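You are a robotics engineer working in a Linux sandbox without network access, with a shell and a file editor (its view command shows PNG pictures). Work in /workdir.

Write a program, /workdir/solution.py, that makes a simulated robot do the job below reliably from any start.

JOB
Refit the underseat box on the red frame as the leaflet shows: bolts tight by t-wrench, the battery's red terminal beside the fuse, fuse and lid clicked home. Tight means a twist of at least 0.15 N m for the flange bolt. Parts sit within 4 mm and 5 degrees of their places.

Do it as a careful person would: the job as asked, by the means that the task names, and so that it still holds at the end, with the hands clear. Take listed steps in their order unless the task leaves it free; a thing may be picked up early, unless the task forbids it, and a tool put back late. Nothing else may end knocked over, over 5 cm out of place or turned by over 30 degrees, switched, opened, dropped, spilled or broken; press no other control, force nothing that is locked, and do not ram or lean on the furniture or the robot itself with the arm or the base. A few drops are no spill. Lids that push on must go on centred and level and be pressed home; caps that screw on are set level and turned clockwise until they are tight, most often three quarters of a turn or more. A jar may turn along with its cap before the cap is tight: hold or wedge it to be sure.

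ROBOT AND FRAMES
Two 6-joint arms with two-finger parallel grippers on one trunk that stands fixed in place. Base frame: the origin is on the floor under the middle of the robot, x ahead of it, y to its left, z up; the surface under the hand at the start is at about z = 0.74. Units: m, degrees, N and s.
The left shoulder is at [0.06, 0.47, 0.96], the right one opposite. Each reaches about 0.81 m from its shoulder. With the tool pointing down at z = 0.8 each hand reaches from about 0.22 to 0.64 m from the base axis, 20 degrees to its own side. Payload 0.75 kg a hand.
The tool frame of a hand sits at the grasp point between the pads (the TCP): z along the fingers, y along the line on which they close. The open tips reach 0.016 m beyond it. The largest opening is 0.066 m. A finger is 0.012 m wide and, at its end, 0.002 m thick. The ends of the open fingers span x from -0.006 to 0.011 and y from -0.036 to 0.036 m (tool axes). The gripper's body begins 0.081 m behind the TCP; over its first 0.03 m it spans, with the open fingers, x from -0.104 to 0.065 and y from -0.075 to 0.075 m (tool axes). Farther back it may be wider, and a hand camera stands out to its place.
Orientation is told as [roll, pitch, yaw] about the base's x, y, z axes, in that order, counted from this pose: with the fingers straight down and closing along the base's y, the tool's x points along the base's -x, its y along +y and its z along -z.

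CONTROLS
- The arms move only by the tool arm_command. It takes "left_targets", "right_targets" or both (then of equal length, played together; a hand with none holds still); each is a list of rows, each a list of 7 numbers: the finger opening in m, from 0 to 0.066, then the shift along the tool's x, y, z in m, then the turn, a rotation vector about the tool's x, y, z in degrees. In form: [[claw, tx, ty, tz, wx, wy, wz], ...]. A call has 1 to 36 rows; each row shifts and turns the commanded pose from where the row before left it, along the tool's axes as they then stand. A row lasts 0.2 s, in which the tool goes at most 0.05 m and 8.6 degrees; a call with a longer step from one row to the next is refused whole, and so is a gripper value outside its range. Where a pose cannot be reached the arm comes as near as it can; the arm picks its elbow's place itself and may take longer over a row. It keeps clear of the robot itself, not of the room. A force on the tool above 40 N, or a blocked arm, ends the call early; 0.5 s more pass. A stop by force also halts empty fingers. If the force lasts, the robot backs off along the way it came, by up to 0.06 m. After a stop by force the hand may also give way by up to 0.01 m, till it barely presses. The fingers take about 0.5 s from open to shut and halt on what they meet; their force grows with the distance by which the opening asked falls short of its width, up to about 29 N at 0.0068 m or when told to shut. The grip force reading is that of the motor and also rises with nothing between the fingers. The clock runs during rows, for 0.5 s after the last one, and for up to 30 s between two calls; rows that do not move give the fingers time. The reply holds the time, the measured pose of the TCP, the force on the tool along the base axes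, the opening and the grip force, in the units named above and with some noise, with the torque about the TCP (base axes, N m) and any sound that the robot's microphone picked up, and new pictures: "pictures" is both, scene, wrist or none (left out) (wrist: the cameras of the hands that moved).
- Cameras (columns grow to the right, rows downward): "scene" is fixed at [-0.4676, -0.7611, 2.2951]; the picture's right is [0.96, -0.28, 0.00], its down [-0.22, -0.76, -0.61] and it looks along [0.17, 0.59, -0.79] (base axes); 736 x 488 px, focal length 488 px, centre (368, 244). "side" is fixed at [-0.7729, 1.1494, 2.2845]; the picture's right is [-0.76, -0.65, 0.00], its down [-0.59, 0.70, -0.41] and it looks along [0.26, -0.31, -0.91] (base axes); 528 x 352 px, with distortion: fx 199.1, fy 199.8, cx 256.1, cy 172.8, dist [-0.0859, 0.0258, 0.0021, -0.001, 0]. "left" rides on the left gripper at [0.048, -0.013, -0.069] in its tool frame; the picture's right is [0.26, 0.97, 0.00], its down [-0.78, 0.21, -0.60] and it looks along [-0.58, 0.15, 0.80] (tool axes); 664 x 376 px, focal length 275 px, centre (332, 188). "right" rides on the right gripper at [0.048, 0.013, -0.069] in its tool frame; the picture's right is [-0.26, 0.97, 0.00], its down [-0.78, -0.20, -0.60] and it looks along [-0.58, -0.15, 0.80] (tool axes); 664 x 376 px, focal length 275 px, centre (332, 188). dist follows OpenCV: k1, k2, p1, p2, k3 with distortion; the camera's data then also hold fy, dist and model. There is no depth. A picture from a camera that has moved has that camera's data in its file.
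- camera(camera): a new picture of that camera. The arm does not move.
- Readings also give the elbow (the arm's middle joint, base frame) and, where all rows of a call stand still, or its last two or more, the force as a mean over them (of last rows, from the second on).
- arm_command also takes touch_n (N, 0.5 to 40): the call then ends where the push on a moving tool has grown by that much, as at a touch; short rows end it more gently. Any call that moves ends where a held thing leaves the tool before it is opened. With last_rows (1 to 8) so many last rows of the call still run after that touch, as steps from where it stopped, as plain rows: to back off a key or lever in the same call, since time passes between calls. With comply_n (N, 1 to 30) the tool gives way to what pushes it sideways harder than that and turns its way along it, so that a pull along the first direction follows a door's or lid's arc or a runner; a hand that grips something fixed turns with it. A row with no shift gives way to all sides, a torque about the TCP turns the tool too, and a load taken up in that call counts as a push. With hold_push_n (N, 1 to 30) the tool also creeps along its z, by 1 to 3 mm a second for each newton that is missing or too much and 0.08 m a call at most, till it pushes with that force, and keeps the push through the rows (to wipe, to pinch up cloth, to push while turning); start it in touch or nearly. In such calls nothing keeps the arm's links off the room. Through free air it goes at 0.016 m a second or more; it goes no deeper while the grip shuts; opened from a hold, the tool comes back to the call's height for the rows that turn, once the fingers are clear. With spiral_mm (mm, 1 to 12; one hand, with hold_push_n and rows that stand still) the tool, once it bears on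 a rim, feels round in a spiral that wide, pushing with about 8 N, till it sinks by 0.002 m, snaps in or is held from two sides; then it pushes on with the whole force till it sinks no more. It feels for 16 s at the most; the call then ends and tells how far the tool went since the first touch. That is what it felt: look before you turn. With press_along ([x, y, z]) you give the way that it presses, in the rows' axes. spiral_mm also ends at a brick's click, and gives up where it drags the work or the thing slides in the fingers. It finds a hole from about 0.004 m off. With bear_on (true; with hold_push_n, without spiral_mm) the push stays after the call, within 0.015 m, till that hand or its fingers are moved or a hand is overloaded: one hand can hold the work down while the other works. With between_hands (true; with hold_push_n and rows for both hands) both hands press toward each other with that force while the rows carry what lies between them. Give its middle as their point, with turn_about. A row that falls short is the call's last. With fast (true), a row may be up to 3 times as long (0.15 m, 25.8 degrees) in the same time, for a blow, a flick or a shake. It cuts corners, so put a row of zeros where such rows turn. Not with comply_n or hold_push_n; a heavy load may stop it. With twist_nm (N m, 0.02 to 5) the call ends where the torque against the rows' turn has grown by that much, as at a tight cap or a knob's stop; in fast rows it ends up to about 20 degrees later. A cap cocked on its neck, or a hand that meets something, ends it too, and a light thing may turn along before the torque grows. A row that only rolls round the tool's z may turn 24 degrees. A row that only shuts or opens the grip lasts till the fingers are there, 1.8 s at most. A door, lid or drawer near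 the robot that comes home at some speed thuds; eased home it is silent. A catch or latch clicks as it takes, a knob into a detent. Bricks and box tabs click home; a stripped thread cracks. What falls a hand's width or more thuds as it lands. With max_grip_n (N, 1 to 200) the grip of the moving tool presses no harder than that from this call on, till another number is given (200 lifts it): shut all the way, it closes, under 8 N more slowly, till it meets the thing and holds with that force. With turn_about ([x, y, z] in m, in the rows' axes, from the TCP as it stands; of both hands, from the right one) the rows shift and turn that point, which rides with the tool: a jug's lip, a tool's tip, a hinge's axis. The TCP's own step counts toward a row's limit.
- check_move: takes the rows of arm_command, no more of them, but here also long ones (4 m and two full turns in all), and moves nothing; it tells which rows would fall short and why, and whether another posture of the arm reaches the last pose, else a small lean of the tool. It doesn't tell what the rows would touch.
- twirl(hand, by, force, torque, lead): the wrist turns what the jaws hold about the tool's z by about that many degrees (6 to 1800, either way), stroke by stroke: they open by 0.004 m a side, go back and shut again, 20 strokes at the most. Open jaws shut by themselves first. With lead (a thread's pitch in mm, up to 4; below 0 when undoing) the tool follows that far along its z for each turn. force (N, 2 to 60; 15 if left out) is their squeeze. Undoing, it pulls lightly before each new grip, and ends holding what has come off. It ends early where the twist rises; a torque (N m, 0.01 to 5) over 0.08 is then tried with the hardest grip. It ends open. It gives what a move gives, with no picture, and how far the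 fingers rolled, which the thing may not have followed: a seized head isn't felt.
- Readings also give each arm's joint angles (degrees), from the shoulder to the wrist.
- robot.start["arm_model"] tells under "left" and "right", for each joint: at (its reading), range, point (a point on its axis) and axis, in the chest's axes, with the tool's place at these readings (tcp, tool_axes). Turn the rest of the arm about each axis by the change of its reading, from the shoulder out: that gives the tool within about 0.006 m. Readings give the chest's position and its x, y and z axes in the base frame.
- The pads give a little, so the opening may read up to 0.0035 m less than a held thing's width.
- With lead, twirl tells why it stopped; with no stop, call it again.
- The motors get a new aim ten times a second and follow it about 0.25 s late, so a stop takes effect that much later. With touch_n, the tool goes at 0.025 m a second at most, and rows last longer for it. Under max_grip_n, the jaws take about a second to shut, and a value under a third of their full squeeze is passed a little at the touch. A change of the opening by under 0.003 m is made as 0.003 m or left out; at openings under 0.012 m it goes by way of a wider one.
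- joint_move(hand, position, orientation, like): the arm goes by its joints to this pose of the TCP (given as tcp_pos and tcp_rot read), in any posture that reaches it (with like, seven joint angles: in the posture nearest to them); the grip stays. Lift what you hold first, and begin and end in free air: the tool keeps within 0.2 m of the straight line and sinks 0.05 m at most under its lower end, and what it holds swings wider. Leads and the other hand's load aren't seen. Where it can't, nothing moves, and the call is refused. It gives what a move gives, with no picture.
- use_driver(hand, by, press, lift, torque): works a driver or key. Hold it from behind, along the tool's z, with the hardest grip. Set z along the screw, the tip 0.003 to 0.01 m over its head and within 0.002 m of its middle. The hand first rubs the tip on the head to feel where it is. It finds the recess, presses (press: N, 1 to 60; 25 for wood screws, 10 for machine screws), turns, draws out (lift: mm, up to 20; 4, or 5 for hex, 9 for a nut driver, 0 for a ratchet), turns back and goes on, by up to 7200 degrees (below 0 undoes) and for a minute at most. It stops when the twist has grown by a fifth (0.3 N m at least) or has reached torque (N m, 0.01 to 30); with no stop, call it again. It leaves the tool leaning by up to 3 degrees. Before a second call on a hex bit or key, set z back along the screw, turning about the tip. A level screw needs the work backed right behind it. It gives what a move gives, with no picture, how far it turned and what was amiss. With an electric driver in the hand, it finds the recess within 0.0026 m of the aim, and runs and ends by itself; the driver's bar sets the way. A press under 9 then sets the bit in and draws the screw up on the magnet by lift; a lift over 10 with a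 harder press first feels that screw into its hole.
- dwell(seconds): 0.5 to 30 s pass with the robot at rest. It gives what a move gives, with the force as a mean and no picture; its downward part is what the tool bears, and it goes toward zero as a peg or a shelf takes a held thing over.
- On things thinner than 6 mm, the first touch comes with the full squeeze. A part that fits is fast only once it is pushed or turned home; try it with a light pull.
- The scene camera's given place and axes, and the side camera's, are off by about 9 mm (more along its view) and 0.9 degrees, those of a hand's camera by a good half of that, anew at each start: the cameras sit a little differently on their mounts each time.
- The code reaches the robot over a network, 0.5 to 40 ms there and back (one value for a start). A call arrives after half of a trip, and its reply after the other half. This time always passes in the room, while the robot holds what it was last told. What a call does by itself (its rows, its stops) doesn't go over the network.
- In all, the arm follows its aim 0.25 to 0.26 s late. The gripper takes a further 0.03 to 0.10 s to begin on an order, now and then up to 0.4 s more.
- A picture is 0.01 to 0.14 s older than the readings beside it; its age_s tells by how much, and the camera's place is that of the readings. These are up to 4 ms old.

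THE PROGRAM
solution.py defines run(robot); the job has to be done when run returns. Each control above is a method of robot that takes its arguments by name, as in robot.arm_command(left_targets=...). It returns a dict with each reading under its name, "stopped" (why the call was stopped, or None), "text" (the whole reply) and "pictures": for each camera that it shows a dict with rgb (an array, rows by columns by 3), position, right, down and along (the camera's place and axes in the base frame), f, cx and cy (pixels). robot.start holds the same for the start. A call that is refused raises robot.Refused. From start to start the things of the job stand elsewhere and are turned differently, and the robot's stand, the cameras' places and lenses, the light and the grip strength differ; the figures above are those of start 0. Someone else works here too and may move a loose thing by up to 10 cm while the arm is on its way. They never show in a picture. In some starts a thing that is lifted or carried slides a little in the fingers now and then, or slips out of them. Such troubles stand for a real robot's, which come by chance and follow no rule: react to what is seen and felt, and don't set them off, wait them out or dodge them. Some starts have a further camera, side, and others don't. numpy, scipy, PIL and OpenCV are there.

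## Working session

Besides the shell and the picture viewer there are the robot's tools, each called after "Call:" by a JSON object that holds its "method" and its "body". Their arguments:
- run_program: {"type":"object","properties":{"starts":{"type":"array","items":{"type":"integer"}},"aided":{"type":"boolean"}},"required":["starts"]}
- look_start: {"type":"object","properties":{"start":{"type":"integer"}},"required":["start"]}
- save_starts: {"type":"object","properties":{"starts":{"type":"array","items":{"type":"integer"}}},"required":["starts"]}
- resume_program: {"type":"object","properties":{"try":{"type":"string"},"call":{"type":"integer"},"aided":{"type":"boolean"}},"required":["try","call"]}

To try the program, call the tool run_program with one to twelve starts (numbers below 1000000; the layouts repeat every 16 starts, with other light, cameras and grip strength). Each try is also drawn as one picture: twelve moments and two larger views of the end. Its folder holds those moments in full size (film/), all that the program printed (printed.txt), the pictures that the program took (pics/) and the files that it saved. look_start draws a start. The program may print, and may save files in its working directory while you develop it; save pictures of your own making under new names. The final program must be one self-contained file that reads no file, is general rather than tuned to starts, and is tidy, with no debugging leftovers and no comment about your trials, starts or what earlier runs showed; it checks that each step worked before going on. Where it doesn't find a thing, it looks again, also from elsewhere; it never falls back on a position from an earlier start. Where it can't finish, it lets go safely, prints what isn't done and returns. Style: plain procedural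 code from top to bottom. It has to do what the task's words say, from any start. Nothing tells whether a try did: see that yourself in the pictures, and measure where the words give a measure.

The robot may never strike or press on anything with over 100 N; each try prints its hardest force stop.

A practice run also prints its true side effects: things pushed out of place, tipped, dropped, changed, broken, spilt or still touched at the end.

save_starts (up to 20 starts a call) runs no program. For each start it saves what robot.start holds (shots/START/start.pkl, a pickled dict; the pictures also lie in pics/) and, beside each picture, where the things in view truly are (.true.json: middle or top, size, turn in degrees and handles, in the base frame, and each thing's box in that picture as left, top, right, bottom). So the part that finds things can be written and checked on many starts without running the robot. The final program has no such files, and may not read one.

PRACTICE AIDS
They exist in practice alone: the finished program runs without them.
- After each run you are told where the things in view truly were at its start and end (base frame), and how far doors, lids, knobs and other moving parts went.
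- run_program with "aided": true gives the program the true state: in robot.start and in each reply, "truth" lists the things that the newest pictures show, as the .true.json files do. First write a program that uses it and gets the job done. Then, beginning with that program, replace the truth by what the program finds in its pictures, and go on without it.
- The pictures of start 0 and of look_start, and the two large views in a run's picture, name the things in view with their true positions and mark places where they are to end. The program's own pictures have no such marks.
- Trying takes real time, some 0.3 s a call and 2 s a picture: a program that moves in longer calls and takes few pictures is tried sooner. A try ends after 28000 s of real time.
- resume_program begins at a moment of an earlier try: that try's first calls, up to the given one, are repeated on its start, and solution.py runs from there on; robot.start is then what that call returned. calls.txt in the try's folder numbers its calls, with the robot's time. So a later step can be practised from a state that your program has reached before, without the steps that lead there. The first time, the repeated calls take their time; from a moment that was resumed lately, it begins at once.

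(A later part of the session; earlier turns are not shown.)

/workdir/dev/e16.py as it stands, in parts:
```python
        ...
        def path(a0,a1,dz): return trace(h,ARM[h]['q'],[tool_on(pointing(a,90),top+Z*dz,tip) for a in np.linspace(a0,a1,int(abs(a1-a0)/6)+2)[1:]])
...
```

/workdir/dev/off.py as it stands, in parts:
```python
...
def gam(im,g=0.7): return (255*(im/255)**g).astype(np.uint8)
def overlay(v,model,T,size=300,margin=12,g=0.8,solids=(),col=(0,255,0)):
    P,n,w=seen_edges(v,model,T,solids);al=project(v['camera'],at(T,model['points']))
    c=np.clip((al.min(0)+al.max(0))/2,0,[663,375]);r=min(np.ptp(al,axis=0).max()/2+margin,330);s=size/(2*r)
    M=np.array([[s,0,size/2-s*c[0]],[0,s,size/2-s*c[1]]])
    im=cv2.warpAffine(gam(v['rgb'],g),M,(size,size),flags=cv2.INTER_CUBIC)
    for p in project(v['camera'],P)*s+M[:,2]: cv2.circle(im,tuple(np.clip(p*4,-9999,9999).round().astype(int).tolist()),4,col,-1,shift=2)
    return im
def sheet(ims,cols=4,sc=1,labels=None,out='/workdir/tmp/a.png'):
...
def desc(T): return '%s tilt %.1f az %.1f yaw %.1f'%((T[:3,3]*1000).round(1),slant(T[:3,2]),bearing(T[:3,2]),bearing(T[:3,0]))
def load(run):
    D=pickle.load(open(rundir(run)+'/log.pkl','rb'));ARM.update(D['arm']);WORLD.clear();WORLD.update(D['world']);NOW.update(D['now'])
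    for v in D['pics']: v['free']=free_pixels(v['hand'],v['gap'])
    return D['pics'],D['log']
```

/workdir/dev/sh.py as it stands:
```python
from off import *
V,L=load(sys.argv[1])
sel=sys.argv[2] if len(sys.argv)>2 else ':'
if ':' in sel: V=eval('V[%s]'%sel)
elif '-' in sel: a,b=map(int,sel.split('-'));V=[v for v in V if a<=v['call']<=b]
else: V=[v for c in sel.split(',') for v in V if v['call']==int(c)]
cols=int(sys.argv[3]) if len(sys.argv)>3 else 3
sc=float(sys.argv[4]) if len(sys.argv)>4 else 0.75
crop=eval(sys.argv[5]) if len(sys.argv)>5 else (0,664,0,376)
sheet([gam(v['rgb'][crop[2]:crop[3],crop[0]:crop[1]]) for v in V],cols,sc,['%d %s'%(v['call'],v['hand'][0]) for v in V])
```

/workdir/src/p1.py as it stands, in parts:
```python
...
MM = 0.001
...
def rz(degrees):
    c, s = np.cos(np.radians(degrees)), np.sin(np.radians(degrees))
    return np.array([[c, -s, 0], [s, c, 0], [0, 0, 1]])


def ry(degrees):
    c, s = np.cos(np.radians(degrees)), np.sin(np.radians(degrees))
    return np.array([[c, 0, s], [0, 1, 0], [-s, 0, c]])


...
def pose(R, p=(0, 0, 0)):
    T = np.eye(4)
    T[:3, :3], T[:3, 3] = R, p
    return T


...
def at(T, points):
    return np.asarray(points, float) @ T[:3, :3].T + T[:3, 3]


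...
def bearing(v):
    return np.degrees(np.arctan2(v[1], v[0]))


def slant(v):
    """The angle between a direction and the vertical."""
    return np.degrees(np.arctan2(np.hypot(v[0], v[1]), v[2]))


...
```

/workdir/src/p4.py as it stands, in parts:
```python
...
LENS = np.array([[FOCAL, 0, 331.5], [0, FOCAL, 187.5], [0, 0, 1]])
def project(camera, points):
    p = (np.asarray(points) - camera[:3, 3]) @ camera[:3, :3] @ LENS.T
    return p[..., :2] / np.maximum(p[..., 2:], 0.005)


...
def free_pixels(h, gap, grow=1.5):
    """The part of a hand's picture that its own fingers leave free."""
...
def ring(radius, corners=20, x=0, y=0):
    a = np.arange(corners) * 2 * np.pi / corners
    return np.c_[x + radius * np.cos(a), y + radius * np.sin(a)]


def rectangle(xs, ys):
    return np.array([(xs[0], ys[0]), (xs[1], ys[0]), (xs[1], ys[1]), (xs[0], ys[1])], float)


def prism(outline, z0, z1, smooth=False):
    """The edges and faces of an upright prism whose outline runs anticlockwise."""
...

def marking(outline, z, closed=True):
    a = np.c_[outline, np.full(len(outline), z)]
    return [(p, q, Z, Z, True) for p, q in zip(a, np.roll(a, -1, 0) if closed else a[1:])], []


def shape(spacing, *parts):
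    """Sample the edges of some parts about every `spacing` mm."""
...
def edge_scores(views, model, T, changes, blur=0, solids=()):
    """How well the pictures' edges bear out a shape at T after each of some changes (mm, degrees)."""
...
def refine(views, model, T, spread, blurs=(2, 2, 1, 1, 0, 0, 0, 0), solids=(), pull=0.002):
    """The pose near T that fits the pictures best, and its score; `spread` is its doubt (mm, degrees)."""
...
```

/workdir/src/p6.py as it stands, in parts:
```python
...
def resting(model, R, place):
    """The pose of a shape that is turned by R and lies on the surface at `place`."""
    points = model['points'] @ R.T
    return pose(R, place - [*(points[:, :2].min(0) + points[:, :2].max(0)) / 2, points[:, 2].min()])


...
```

Call:
{"method": "resume_program", "body": {"try": "026_start0", "call": 480, "aided": true}}

```text
start 0: the program ran to its end; ended at 632 s after 36 calls; force stops 0; side effects: none; picture: runs/027_start0/film.png
truly, at the start (base frame, m): underseat box middle [0.55, -0.319, 0.795], turned -29.0 degrees; slim battery middle [0.544, 0.352, 0.787], turned -114.0 degrees; flange bolt middle [0.442, 0.474, 0.747], turned -140.0 degrees; flange bolt middle [0.388, 0.484, 0.755], turned -108.0 degrees; flange bolt middle [0.429, 0.415, 0.747], turned 37.0 degrees; fuse block middle [0.307, 0.223, 0.748], turned -166.0 degrees; battery lid middle [0.597, 0.506, 0.749], turned 169.0 degrees; short t-wrench middle [0.395, 0.54, 0.83], turned 0.0 degrees; leaflet middle [0.794, 0.387, 0.873], turned -88.0 degrees
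truly, at the end (base frame, m): underseat box middle [0.496, 0.05, 0.809], turned -90.0 degrees; slim battery middle [0.544, 0.352, 0.787], turned -114.0 degrees; flange bolt middle [0.442, 0.474, 0.747], turned -140.0 degrees; flange bolt middle [0.388, 0.484, 0.755], turned -108.0 degrees; flange bolt middle [0.445, 0.232, 0.863], turned -137.0 degrees; flange bolt middle [0.363, 0.324, 0.755], turned 79.0 degrees; fuse block middle [0.307, 0.223, 0.748], turned -166.0 degrees; battery lid middle [0.597, 0.506, 0.749], turned 169.0 degrees; lid middle [0.243, -0.661, 1.121], turned 177.0 degrees; spray can middle [0.243, -0.661, 1.037], turned 177.0 degrees; coolant bottle middle [0.382, -0.657, 1.059], turned 176.0 degrees; motor oil bottle middle [0.094, -0.655, 1.059], turned -180.0 degrees; motor oil bottle middle [-0.044, -0.655, 1.059], turned 177.0 degrees; leaflet middle [0.794, 0.387, 0.873], turned -88.0 degrees; short t-wrench middle [0.395, 0.54, 0.83], turned -107.0 degrees
[7] shut t 585.8 pad [451.7 225.2 963.2] miss [-0.  -0.3  0.5] dq [ 0.   0.  -0.   0.1 -0.2 -0.2] F [-1.7, 0.5, 2.2] M [0.12, 0.31, 0.06] gap 0.008 29.2
[100.4   0.2   4.9] tilt 90.3 az 179.9 yaw -88.4
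[8] up t 588.3 pad [ 451.3  225.  1002.2] miss [-0.5 -0.5 -0.5] dq [ 0.   0.2  0.1  0.3 -0.6 -0.3] F [-0.5, 1.3, -4.0] M [0.09, 0.14, -0.06] gap 0.008 29.6
   truth short t-wrench [0.444, 0.232, 0.987] 162.0 1 {}
-90 [ 39.  51.  96. -55. 110. 154.] [ 39.  42.  99. -57. 114. 149.] 0.02788421664187246
-75 [ 43.  47. 108. -63. 102. 158.] [ 43.  37. 111. -65. 105. 152.] 0.027884216641872572
-60 [ 46.  44. 119. 107. -94. -16.] [ 46.  33. 123. 106. -96. -23.] 0.026891988366640196
-45 [ 48.  41. 131.  94. -90.  -7.] [ 48.  29. 134.  94. -90. -17.] 0.027884216641872794
-30 [ 47.  41. 141.  78. -90.   2.] [ 47.  26. 145.  78. -87.  -8.] 0.02660948813724151
-15 [ 41.  42. 150.  57. -96.  11.] [ 41.  24. 155.  57. -89.  -0.] 0.02788421664187235
30 [-13.  44. 153. 137. 103. 169.] [-13.  24. 158. -42. -91.  -1.] 0.026891988366640307
45 [-22.  41. 146. -66. -92.  -5.] [-22.  25. 150. -66. -87.   6.] 0.02268687463899932
60 [-25.  41. 136. -84. -89.   4.] [-25.  27. 140. -84. -88.  14.] 0.021939772197428153
75 [-25.  42. 125. -98. -92.  13.] [-25.  31. 128. -98. -93.  22.] 0.021939772197428153
90 [ -22.   45.  113. -110.  -97.   20.] [ -22.   35.  117.   71.  101. -152.] 0.021939772197428153
105 [ -19.   49.  102.   61.  106. -155.] [ -19.   40.  105.   63.  109. -149.] -0.00899101081640593
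120 [ -14.   53.   91.   53.  115. -152.] [ -14.   44.   94.   55.  118. -147.] -0.022560227802571796
   truth short t-wrench [0.394, 0.539, 0.884] -108.0 1 {}
[21] in t 607.8 pad [399.7 543.6 881.8] miss [0.  0.5 1. ] dq [ 0.1  0.1 -0.   0.1 -0.3  0. ] F [-3.0, 0.6, -2.4] M [0.22, -0.16, 0.06] gap 0.008 28.8
[22] down t 609.9 pad [400.1 542.6 848.9] miss [ 0.4 -0.5  2.1] dq [-0.1 -0.2  0.   0.1 -0.3  0. ] F [-0.3, -0.9, -2.4] M [0.03, -0.03, 0.05] gap 0.0066 28.9
   truth short t-wrench [0.394, 0.538, 0.833] -107.0 2 {}
   truth short t-wrench [0.395, 0.54, 0.83] -107.0 0 {}
```

```bash
cd /workdir && cut -c1-230 runs/027_start0/printed.txt | head -60; cd dev; python sh.py 27 0:12 3 0.7
```

```text
[7] shut t 585.8 pad [451.7 225.2 963.2] miss [-0.  -0.3  0.5] dq [ 0.   0.  -0.   0.1 -0.2 -0.2] F [-1.7, 0.5, 2.2] M [0.12, 0.31, 0.06] gap 0.008 29.2
[100.4   0.2   4.9] tilt 90.3 az 179.9 yaw -88.4
[8] up t 588.3 pad [ 451.3  225.  1002.2] miss [-0.5 -0.5 -0.5] dq [ 0.   0.2  0.1  0.3 -0.6 -0.3] F [-0.5, 1.3, -4.0] M [0.09, 0.14, -0.06] gap 0.008 29.6
   truth short t-wrench [0.444, 0.232, 0.987] 162.0 1 {}
-90 [ 39.  51.  96. -55. 110. 154.] [ 39.  42.  99. -57. 114. 149.] 0.02788421664187246
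-75 [ 43.  47. 108. -63. 102. 158.] [ 43.  37. 111. -65. 105. 152.] 0.027884216641872572
-60 [ 46.  44. 119. 107. -94. -16.] [ 46.  33. 123. 106. -96. -23.] 0.026891988366640196
-45 [ 48.  41. 131.  94. -90.  -7.] [ 48.  29. 134.  94. -90. -17.] 0.027884216641872794
-30 [ 47.  41. 141.  78. -90.   2.] [ 47.  26. 145.  78. -87.  -8.] 0.02660948813724151
-15 [ 41.  42. 150.  57. -96.  11.] [ 41.  24. 155.  57. -89.  -0.] 0.02788421664187235
30 [-13.  44. 153. 137. 103. 169.] [-13.  24. 158. -42. -91.  -1.] 0.026891988366640307
45 [-22.  41. 146. -66. -92.  -5.] [-22.  25. 150. -66. -87.   6.] 0.02268687463899932
60 [-25.  41. 136. -84. -89.   4.] [-25.  27. 140. -84. -88.  14.] 0.021939772197428153
75 [-25.  42. 125. -98. -92.  13.] [-25.  31. 128. -98. -93.  22.] 0.021939772197428153
90 [ -22.   45.  113. -110.  -97.   20.] [ -22.   35.  117.   71.  101. -152.] 0.021939772197428153
105 [ -19.   49.  102.   61.  106. -155.] [ -19.   40.  105.   63.  109. -149.] -0.00899101081640593
120 [ -14.   53.   91.   53.  115. -152.] [ -14.   44.   94.   55.  118. -147.] -0.022560227802571796
   truth short t-wrench [0.394, 0.539, 0.884] -108.0 1 {}
[21] in t 607.8 pad [399.7 543.6 881.8] miss [0.  0.5 1. ] dq [ 0.1  0.1 -0.   0.1 -0.3  0. ] F [-3.0, 0.6, -2.4] M [0.22, -0.16, 0.06] gap 0.008 28.8
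[22] down t 609.9 pad [400.1 542.6 848.9] miss [ 0.4 -0.5  2.1] dq [-0.1 -0.2  0.   0.1 -0.3  0. ] F [-0.3, -0.9, -2.4] M [0.03, -0.03, 0.05] gap 0.0066 28.9
   truth short t-wrench [0.394, 0.538, 0.833] -107.0 2 {}
   truth short t-wrench [0.395, 0.54, 0.83] -107.0 0 {}
```

View /workdir/tmp/a.png

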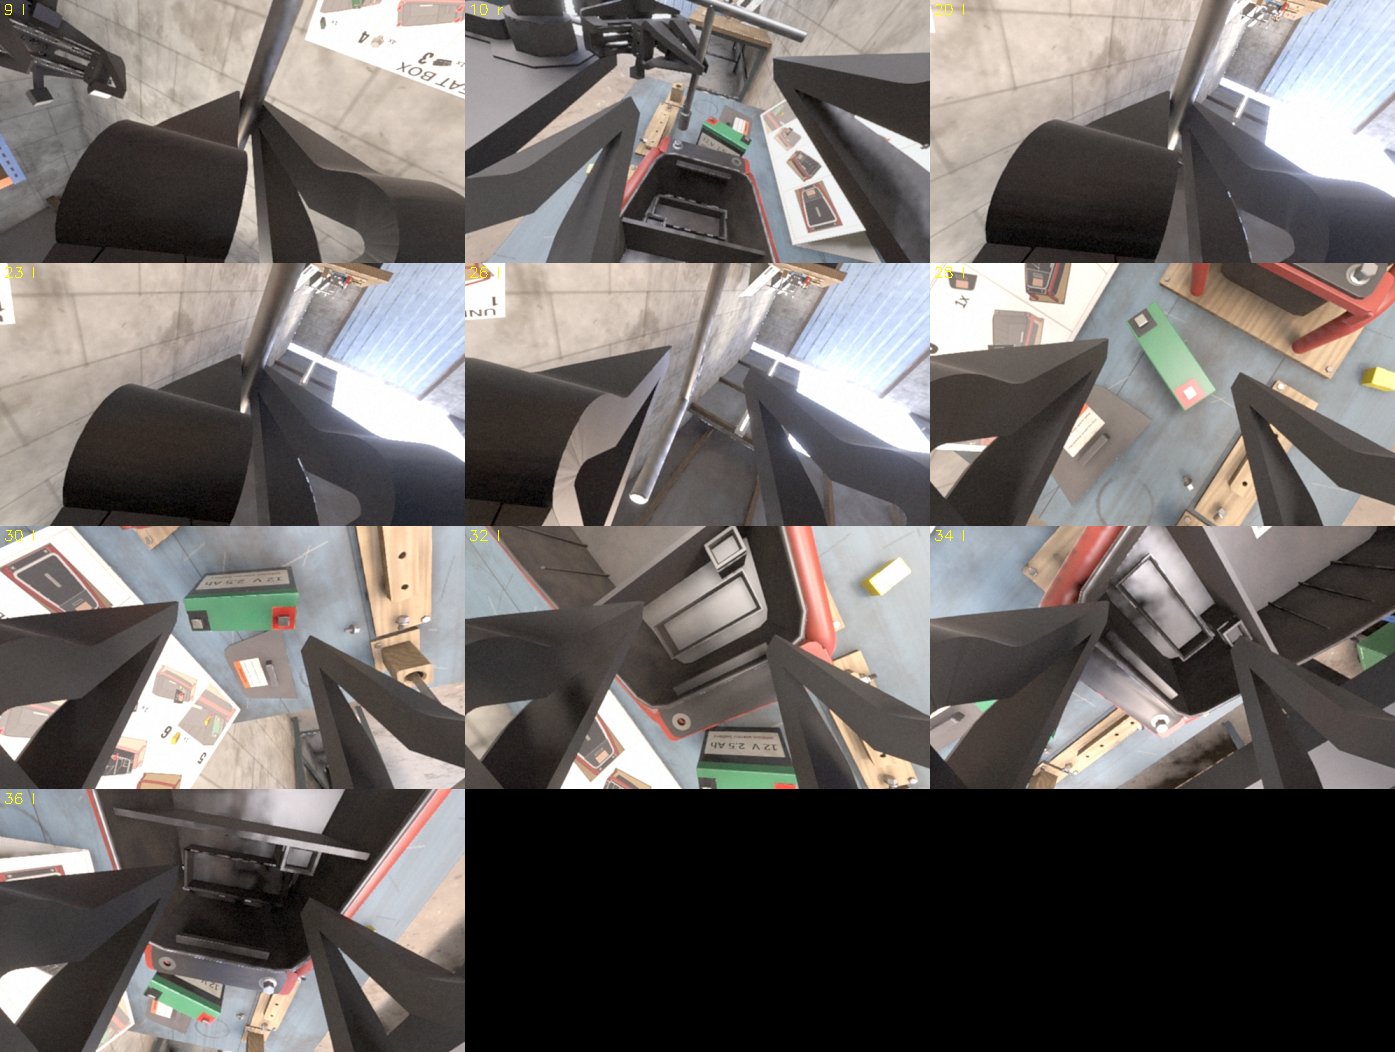

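```bash
cd /workdir
cd dev; cat ortho.py; cat > ../tmp/t1.py <<'EOF'
import sys;sys.path.insert(0,'/workdir/dev')
from off import *
V,L=load(27)
BAT=shape(3,prism(rectangle((-19.5,19.5),(-56.5,56.5)),0,87),marking(rectangle((-12,12),(-55,-33)),88),marking(rectangle((-12,12),(33,55)),88))
B=pose(rz(-114),[0.5455,0.349,0.74])
v=[x for x in V if x['call'] in(28,30,32)]
T,s=refine(v,BAT,B,[2,2,1,0.3,0.3,2]);print(desc(T),s)
sheet([overlay(x,BAT,T,500) for x in v],3)
EOF
OMP_NUM_THREADS=1 python ../tmp/t1.py
```

```text
from ld import *
import cv2
from ba0 import K,project,on_plane,triang,rays
def warp(v,O,ex,ey,w,h,res,mask=None):
    "image of plane with centre O; ex = picture right, ey = picture down"
    W,H=int(w/res),int(h/res);T=v['Tt']
    A=np.c_[np.array(ex)*res,np.array(ey)*res,np.array(O)-np.array(ex)*res*(W-1)/2-np.array(ey)*res*(H-1)/2-T[:3,3]]
    Hm=K@T[:3,:3].T@A
    im=cv2.warpPerspective(v['rgb'],Hm,(W,H),flags=cv2.INTER_CUBIC|cv2.WARP_INVERSE_MAP)
    m=cv2.warpPerspective(np.ones(v['rgb'].shape[:2],np.uint8) if mask is None else (1-mask).astype(np.uint8),Hm,(W,H),flags=cv2.INTER_NEAREST|cv2.WARP_INVERSE_MAP)
    uu,vv=np.meshgrid(np.arange(W),np.arange(H));dep=Hm[2,0]*uu+Hm[2,1]*vv+Hm[2,2]
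    m[dep<0.02]=0
    return im,m,dep
def grid(im,res,step=0.01,c=(0,0),sg=(1,1)):
    im=im.copy();H,W=im.shape[:2]
    for ax,N in((0,W),(1,H)):
        for k in range(-200,200):
            u=int(round((k*step-c[ax])*sg[ax]/res+(N-1)/2))
            if not 0<=u<N: continue
            if ax==0: cv2.line(im,(u,0),(u,6),(0,255,255),1);cv2.line(im,(u,H-6),(u,H),(0,255,255),1)
            else: cv2.line(im,(0,u),(6,u),(0,255,255),1);cv2.line(im,(W-6,u),(W,u),(0,255,255),1)
            if k%2==0: cv2.putText(im,str(int(round(k*step*1000))),(u-10,18) if ax==0 else (8,u+4),0,0.35,(0,255,255),1)
    for i in range(-200,200):
        u=int(round((i*step-c[0])*sg[0]/res+(W-1)/2))
        if not 0<=u<W: continue
        for j in range(-200,200):
            w=int(round((j*step-c[1])*sg[1]/res+(H-1)/2))
            if 0<=w<H: im[w,u]=(0,255,0)
    return im
def mosaic(V,O,ex,ey,w,h,res,gamma=1,med=True):
    ims=[];ms=[]
    for v in V:
        im,m,dep=warp(v,O,ex,ey,w,h,res,v.get('mask'))
        if m.sum()<50: continue
        ims.append(im);ms.append(m/np.maximum(dep,0.02)**4)
    acc=sum(i*m[...,None] for i,m in zip(ims,ms))/(sum(ms)[...,None]+1e-9)
    return (255*(acc/255)**gamma).astype(np.uint8)
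def load0():
    from ba0 import finger_masks
    V,R,*_=pickle.load(open('/workdir/tmp/kba_off.pkl','rb'));M=finger_masks(V)
    for v,T in zip(V,R[0]): v['Tt']=T;v['mask']=M[v['h'],round(v['gap'],2)]
    return V
def load0():
    V,R,*_=pickle.load(open('/workdir/tmp/kba_full.pkl','rb'))
    for v,T in zip(V,R[0]): v['Tt']=T
    return V
[545.1 349.  738.1] tilt 0.3 az -117.5 yaw -114.3 0.40450755970139685
```

View /workdir/tmp/a.png

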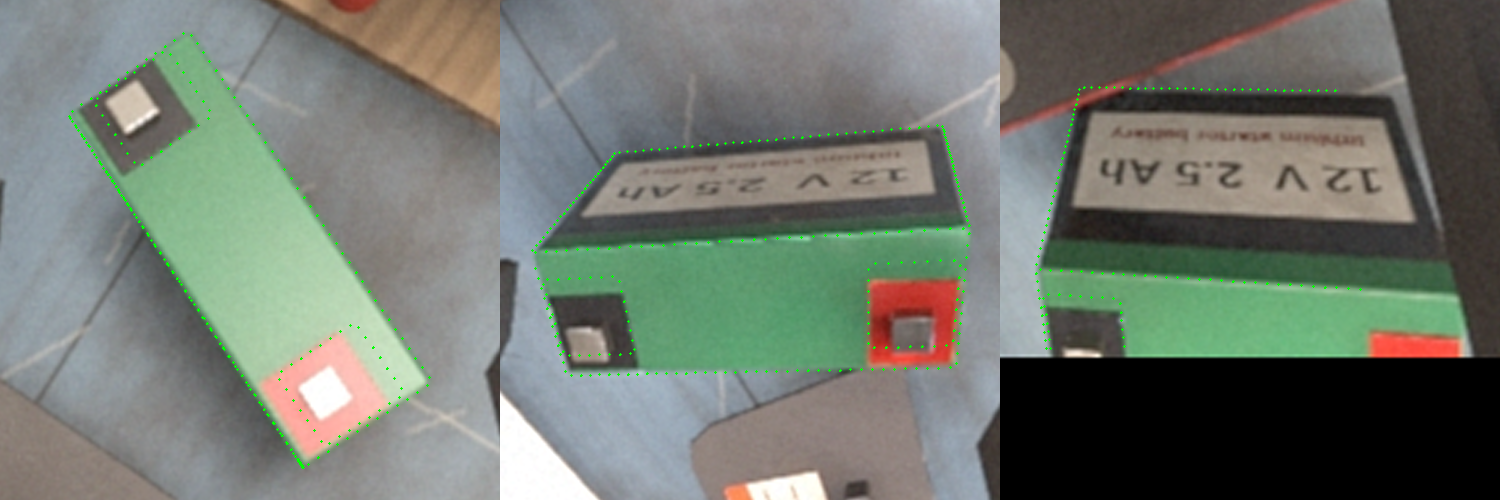

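```bash
cd /workdir/dev; cat >> off.py <<'EOF'
def views0():
    "the 153 calibrated views of start 0 before anything was moved"
    V,R,*_=pickle.load(open('/workdir/tmp/kba_full.pkl','rb'));W=[]
    for v,T in zip(V,R[0]): W.append(dict(hand=v['h'],rgb=v['rgb'],camera=T,gap=v['gap'],free=free_pixels(v['h'],v['gap']),call=len(W)))
    return W
def seeing(V,p,far=0.3,border=40):
    out=[]
    for v in V:
        u=project(v['camera'],p);d=np.linalg.norm(v['camera'][:3,3]-p)
        if d<far and border<u[0]<664-border and border<u[1]<376-border and v['free'][int(u[1]),int(u[0])] and (p-v['camera'][:3,3])@v['camera'][:3,2]>0: out.append((d,len(out),v))
    return [v for _,_,v in sorted(out)]
def fitdims(groups,build,p,spread,steps=(1,0.5,0.25),solids=()):
    "groups: list of [views,T]"
    p=dict(p)
    def sc(p):
        m=build(**p);return np.mean([edge_scores(V,m,T,np.zeros((1,6)),0,solids)[0][0] for V,T in groups])
    for st in steps:
        for g in groups: g[1]=refine(g[0],build(**p),g[1],spread,(1,0,0,0),solids)[0]
        best=sc(p)
        for k in p:
            for d in(st,-st):
                while True:
                    n=dict(p);n[k]+=d;s=sc(n)
                    if s<=best: break
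                    p,best=n,s
        print(p,round(best,4),[desc(g[1]) for g in groups])
    return p
def ortho(v,O,ex,ey,w,h,res):
    W,H=int(w/res),int(h/res);T=v['camera']
    A=np.c_[np.array(ex)*res,np.array(ey)*res,np.array(O)-np.array(ex)*res*(W-1)/2-np.array(ey)*res*(H-1)/2-T[:3,3]]
    return cv2.warpPerspective(v['rgb'],LENS@T[:3,:3].T@A,(W,H),flags=cv2.INTER_CUBIC|cv2.WARP_INVERSE_MAP)
def grid(im,res,step=0.01,c=(0,0),sg=(1,1)):
    im=im.copy();H,W=im.shape[:2]
    us=[[(int(round((k*step-c[ax])*sg[ax]/res+(N-1)/2)),k) for k in range(-200,200)] for ax,N in((0,W),(1,H))]
    for ax,N in((0,W),(1,H)):
        us[ax]=[(u,k) for u,k in us[ax] if 0<=u<N]
        for u,k in us[ax]:
            if k%2==0: cv2.putText(im,str(int(round(k*step*1000))),(u-10,12) if ax==0 else (2,u+4),0,0.35,(0,255,255),1)
    for u,_ in us[0]:
        for w,_ in us[1]: im[w,u]=(0,255,0)
    return im
EOF
cat > ../tmp/t1.py <<'EOF'
import sys;sys.path.insert(0,'/workdir/dev')
from off import *
V,L=load(27);V0=views0()
def bat(w,l,h,p0,p1,q0,q1,ph,g): return shape(3,prism(rectangle((-w,w),(-l,l)),0,h),marking(rectangle((p0,p1),(-q1,-q0)),h+ph),marking(rectangle((p0,p1),(q0,q1)),h+ph))
B=pose(rz(-114.3),[0.5451,0.349,0.74])
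v=[x for x in V if x['call'] in(28,30)]+seeing(V0,at(B,[0,0,0.085]),0.25)[:8];print(len(v))
g=[[v,B]];p=fitdims(g,bat,dict(w=19.5,l=56.5,h=85,p0=-18.5,p1=5.5,q0=33,q1=55,ph=1,g=0),[1,1,0,0,0,1])
ims=[overlay(x,bat(**p),g[0][1],350) for x in v[:4]]
Lp=pose(rz(169),[0.598,0.503,0.74])
v=seeing(V0,at(Lp,[0,0,0.0]),0.35);print(len(v))
sheet(ims+[grid(gam(ortho(x,at(Lp,[0,0,0.003]),Lp[:3,0],-Lp[:3,1],0.2,0.2,0.2/350),0.6),0.2/350,sg=(1,-1)) for x in v[:8]],4)
EOF
OMP_NUM_THREADS=1 python ../tmp/t1.py
```

```text
10
{'w': 18.5, 'l': 55.5, 'h': 85, 'p0': -17.5, 'p1': 6.5, 'q0': 33, 'q1': 55, 'ph': 2, 'g': 0} 0.4703 ['[544.4 348.  740. ] tilt 0.0 az 0.0 yaw -114.5']
{'w': 18.5, 'l': 55.5, 'h': 85, 'p0': -17.0, 'p1': 7.0, 'q0': 32.5, 'q1': 55, 'ph': 1.5, 'g': 0} 0.4824 ['[544.5 348.4 740. ] tilt 0.0 az 0.0 yaw -114.6']
{'w': 18.75, 'l': 55.75, 'h': 84.75, 'p0': -17.0, 'p1': 7.25, 'q0': 32.5, 'q1': 55, 'ph': 1.75, 'g': 0} 0.4866 ['[544.6 348.4 740. ] tilt 0.0 az 0.0 yaw -114.5']
11
```

View /workdir/tmp/a.png

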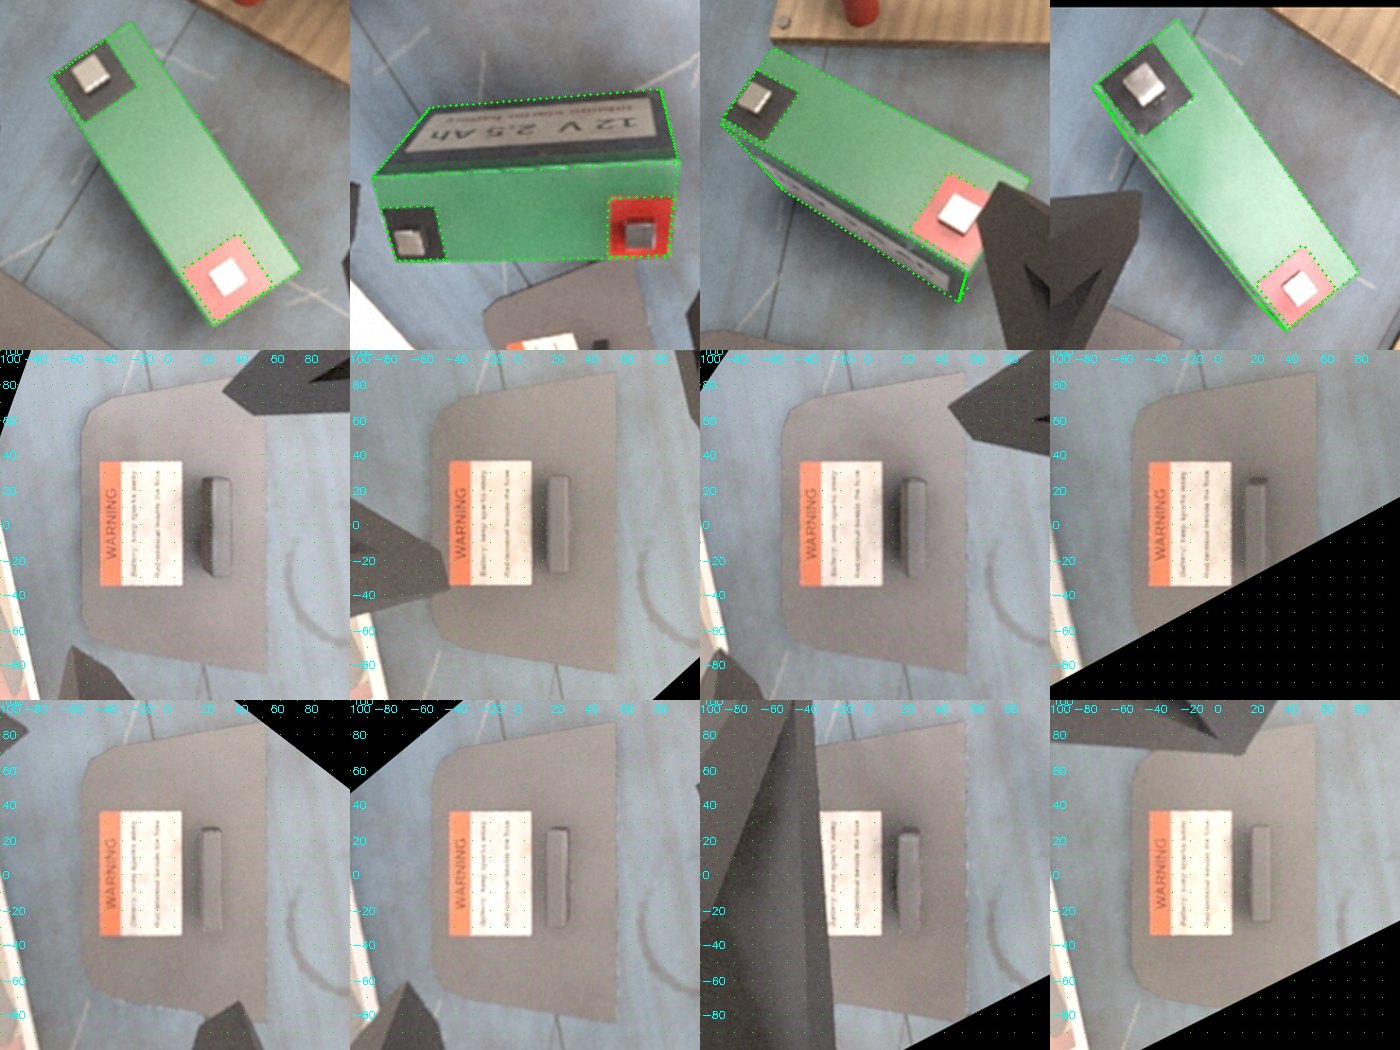

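```bash
cd /workdir/dev; cat > ../tmp/t1.py <<'EOF'
import sys;sys.path.insert(0,'/workdir/dev')
from off import *
V,L=load(27);V0=views0()
def lid(x0,y0,x1,y1,x2,y2,y3,t,l0,l1,l2,lw,r0,r1,rw,rh):
    half=[(x0,y0),(x1,y1),(x2,y2),(53,y3)]
    out=np.array([(x,-y) for x,y in half]+half[::-1])
    return shape(3,prism(out,0,t),marking(rectangle((l0,l2),(-lw,lw)),t+0.3),marking([(l1,-lw),(l1,lw)],t+0.3,False),prism(rectangle((r0,r1),(-rw,rw)),t,rh))
Lp=pose(rz(169),[0.5975,0.503,0.74])
v=seeing(V0,at(Lp,[0,0,0.0]),0.35)+[x for x in V if x['call'] in(30,)]
g=[[v,Lp]];p=fitdims(g,lid,dict(x0=-53,y0=52,x1=-48,y1=65,x2=-35,y2=72,y3=86,t=3,l0=-42,l1=-31,l2=4,lw=35.5,r0=15,r1=25,rw=26,rh=19),[1,1,0,0,0,1])
ims=[overlay(x,lid(**p),g[0][1],400) for x in v[:4]]
def fuse(a,b,c,d,h0): return shape(1.5,prism(rectangle((-a,a),(-b,b)),0,h0),prism(rectangle((-c,c),(-d,d)),h0,34))
v=seeing(V0,np.array([0.308,0.22,0.748]),0.3)[:10];print(len(v))
m=fuse(7,10,8,11,22);F=[]
for yaw in range(0,360,10):
  for roll in(0,90):
    T=resting(m,rz(yaw)@ry(87)@rz(roll),np.array([0.308,0.22,0.74]));F.append(refine(v[:4],m,T,[2,2,0.5,1,1,4],(2,1,1)))
T,s=max(F,key=lambda f:f[1]);print(desc(T),s,T[:3,:3])
g=[[v,T]];p=fitdims(g,fuse,dict(a=7,b=10,c=8,d=11,h0=22),[1,1,1,2,2,2]);print(g[0][1])
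ims+=[overlay(x,fuse(**p),g[0][1],400) for x in v[:8]]
sheet(ims,4)
EOF
OMP_NUM_THREADS=1 python ../tmp/t1.py
```

```text
{'x0': -53, 'y0': 52, 'x1': -48, 'y1': 65, 'x2': -34, 'y2': 72, 'y3': 86, 't': 3, 'l0': -43, 'l1': -31, 'l2': 4, 'lw': 35.5, 'r0': 16, 'r1': 26, 'rw': 26, 'rh': 15} 0.3832 ['[598.  502.3 740. ] tilt 0.0 az 0.0 yaw 169.3']
{'x0': -53.5, 'y0': 52, 'x1': -48.5, 'y1': 65, 'x2': -33.5, 'y2': 72, 'y3': 86, 't': 3, 'l0': -42.5, 'l1': -30.5, 'l2': 4, 'lw': 35.5, 'r0': 16, 'r1': 26, 'rw': 25.5, 'rh': 15} 0.3865 ['[598.2 502.1 740. ] tilt 0.0 az 0.0 yaw 169.4']
{'x0': -53.25, 'y0': 52, 'x1': -48.5, 'y1': 65, 'x2': -33.25, 'y2': 71.75, 'y3': 86.25, 't': 3, 'l0': -42.75, 'l1': -30.5, 'l2': 4, 'lw': 35.5, 'r0': 16, 'r1': 26, 'rw': 25.5, 'rh': 15} 0.3877 ['[598.3 502.1 740. ] tilt 0.0 az 0.0 yaw 169.4']
6
[290.4 217.3 747.1] tilt 87.0 az 12.7 yaw 9.1 0.36654417741777584 [[ 0.0513 -0.2191  0.9743]
 [ 0.0082  0.9757  0.219 ]
 [-0.9987 -0.0033  0.0518]]
{'a': 7, 'b': 10, 'c': 8, 'd': 10, 'h0': 22} 0.3739 ['[290.4 217.1 746.9] tilt 87.0 az 13.1 yaw 8.1']
{'a': 7, 'b': 10, 'c': 8, 'd': 10.5, 'h0': 22} 0.3769 ['[290.3 216.9 746.8] tilt 86.9 az 13.6 yaw 0.8']
{'a': 7, 'b': 10, 'c': 7.75, 'd': 10.5, 'h0': 22} 0.378 ['[290.3 216.8 746.7] tilt 87.0 az 13.7 yaw 7.0']
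[[ 0.0527 -0.2364  0.9702  0.2903]
 [ 0.0064  0.9716  0.2364  0.2168]
 [-0.9986 -0.0062  0.0527  0.7467]
 [ 0.      0.      0.      1.    ]]
```

View /workdir/tmp/a.png

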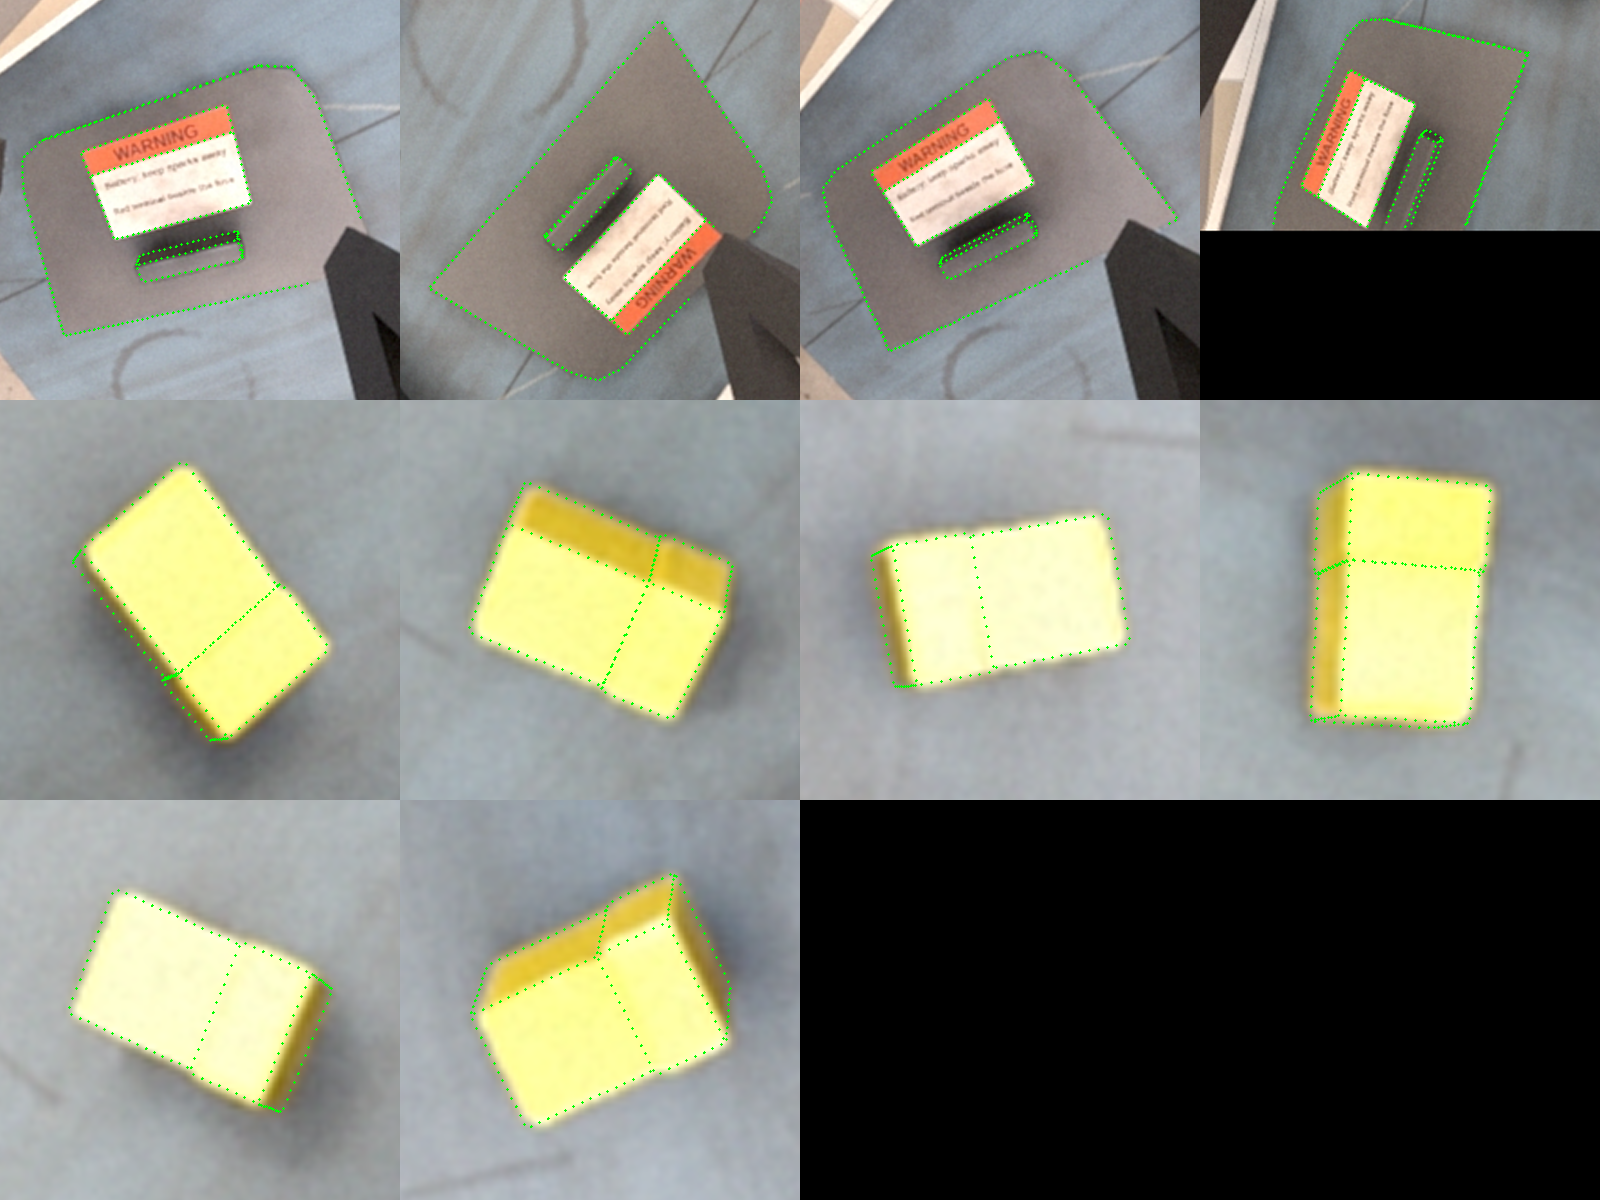

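```bash
cd /workdir/dev
cat > ../tmp/t1.py <<'EOF'
import sys;sys.path.insert(0,'/workdir/dev')
from off import *
V0=views0()
F=pose(rz(-90),[0.4938,0.0475,0.74])
v=seeing(V0,at(F,[0,0,0.10]),0.45,10);print(len(v))
v.sort(key=lambda x:-x['camera'][2,3]+np.linalg.norm(x['camera'][:2,3]-F[:2,3]))
res=0.46/780
sheet([grid(gam(ortho(x,at(F,[0,0,0.1188]),F[:3,0],-F[:3,1],0.46,0.3,res),0.7),res,sg=(1,-1)) for x in v[:4]],2)
EOF
OMP_NUM_THREADS=1 python ../tmp/t1.py
```

```text
21
```

View /workdir/tmp/a.png

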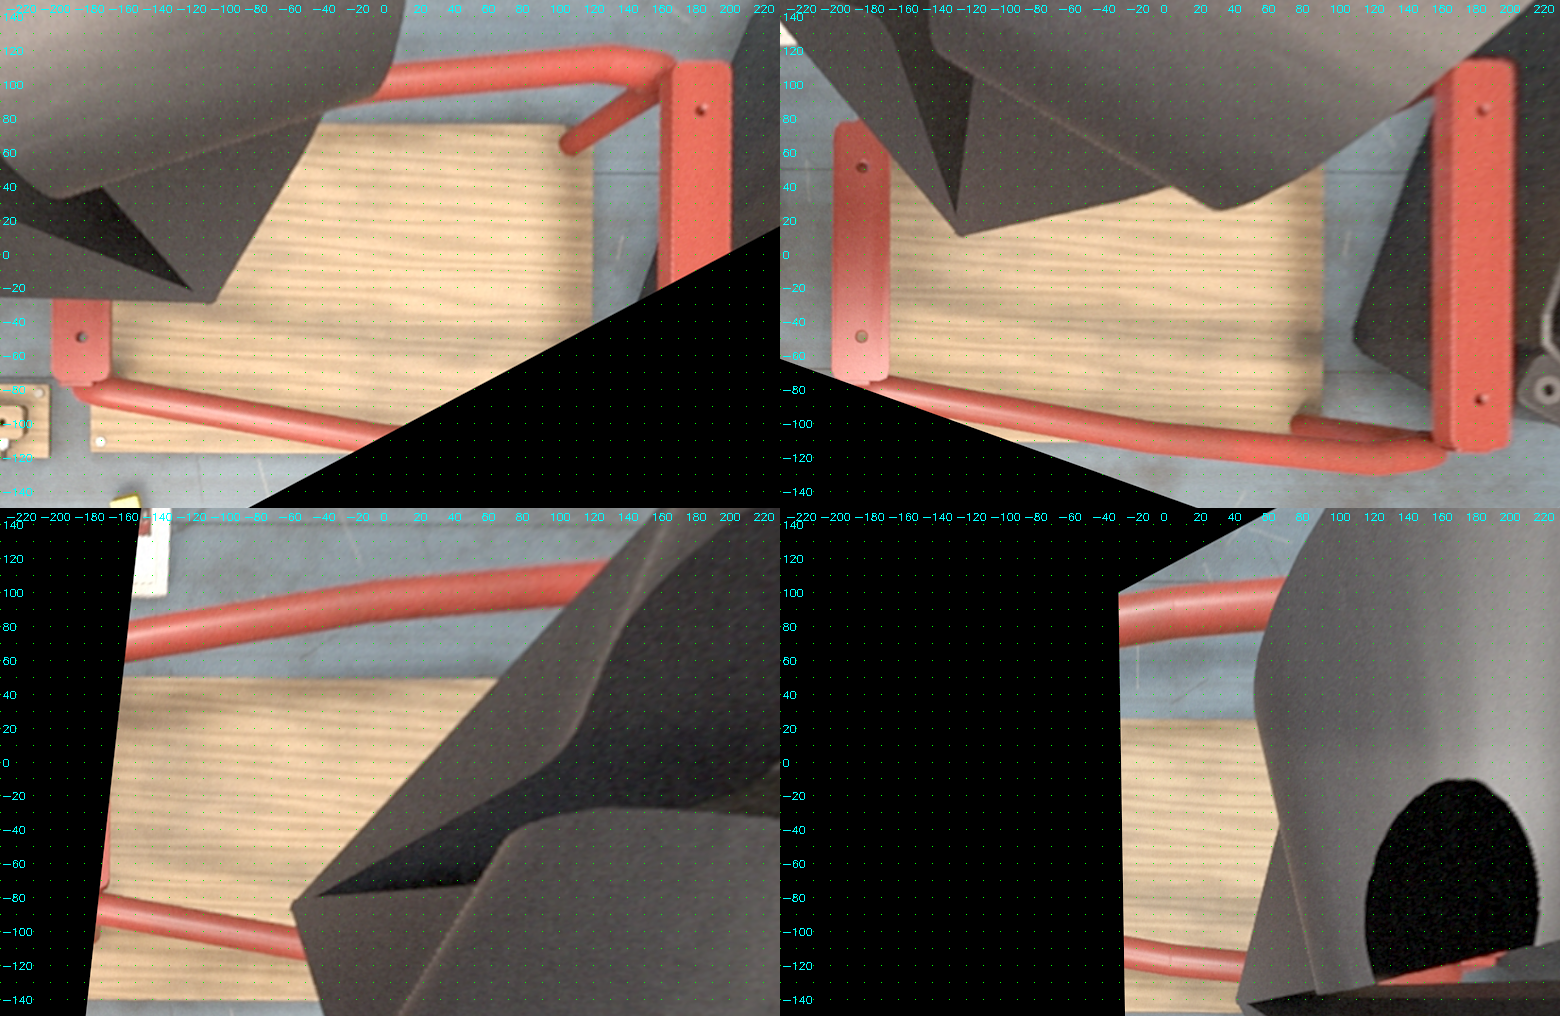

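```bash
cd /workdir/dev; python - <<'EOF'
s=open('/workdir/src/p4.py').read()
s=s.replace('''def marking(outline, z, closed=True):''','''def rod(a, b, radius):
    """A round bar from a to b."""
    way = np.subtract(b, a)
    R = rz(bearing(way)) @ ry(slant(way))
    edges, (faces,) = prism(ring(radius, 24), 0, np.linalg.norm(way), True)
    normals = faces[:, :3] @ R.T
    return ([(R @ p + a, R @ q + a, R @ n1, R @ n2, crease) for p, q, n1, n2, crease in edges],
            [np.c_[normals, faces[:, 3] + normals @ a * MM]])


def marking(outline, z, closed=True):''')
open('/workdir/src/p4.py','w').write(s)
EOF
cat > ../tmp/t1.py <<'EOF'
import sys;sys.path.insert(0,'/workdir/dev')
from off import *
V0=views0()
F=pose(rz(-90),[0.4938,0.0475,0.74])
v=seeing(V0,at(F,[0,0,0.10]),0.45,10)+seeing(V0,at(F,[-0.15,0,0.10]),0.3,10)[:6]+seeing(V0,at(F,[0.15,0,0.10]),0.3,10)[:6];v=list({x['call']:x for x in v}.values())[::2];print(len(v))
def fr(y0,y1,y2,z,r,a0,a1,aw,b0,b1,bw,t,lx,ly,kx,ky):
    P=[prism(rectangle((-a1,-a0),(-aw,aw)),118.8-t,118.8),prism(rectangle((b0,b1),(-bw,bw)),118.8-t,118.8)]
    for s in(1,-1):
        P+=[rod((-175,s*y0,z),(-10,s*y1,z),r),rod((-10,s*y1,z),(128,s*y2,z),r),rod((lx,s*ly,10),(lx,s*ly,z),r),rod((kx,s*ky,10),(kx,s*ky,z),r)]
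        P+=[marking(ring(3,12,-181.7,s*50),118.8),marking(ring(3,12,181.7,s*85),118.8)]
    return shape(8,*P)
p=dict(y0=78,y1=108,y2=122,z=103,r=9,a0=165,a1=199,aw=76,b0=165,b1=199,bw=113,t=6,lx=165,ly=110,kx=-165,ky=80)
g=[[v,F]];p=fitdims(g,fr,p,[0.5,0.5,0,0,0,0.3],(3,1))
sheet([overlay(x,fr(**p),g[0][1],500) for x in v[:9]],3)
EOF
time OMP_NUM_THREADS=1 python ../tmp/t1.py
```

```text
15
{'y0': 78, 'y1': 111, 'y2': 122, 'z': 100, 'r': 9, 'a0': 165, 'a1': 199, 'aw': 79, 'b0': 165, 'b1': 199, 'bw': 113, 't': 6, 'lx': 189, 'ly': 119, 'kx': -186, 'ky': 80} 0.3921 ['[492.9  47.2 740. ] tilt 0.0 az 0.0 yaw -90.1']
{'y0': 78, 'y1': 110, 'y2': 123, 'z': 100, 'r': 9, 'a0': 165, 'a1': 199, 'aw': 79, 'b0': 165, 'b1': 199, 'bw': 114, 't': 7, 'lx': 186, 'ly': 119, 'kx': -188, 'ky': 78} 0.4136 ['[492.9  47.2 740. ] tilt 0.0 az 0.0 yaw -90.2']
real	0m9.368s
user	0m9.134s
sys	0m0.232s
```

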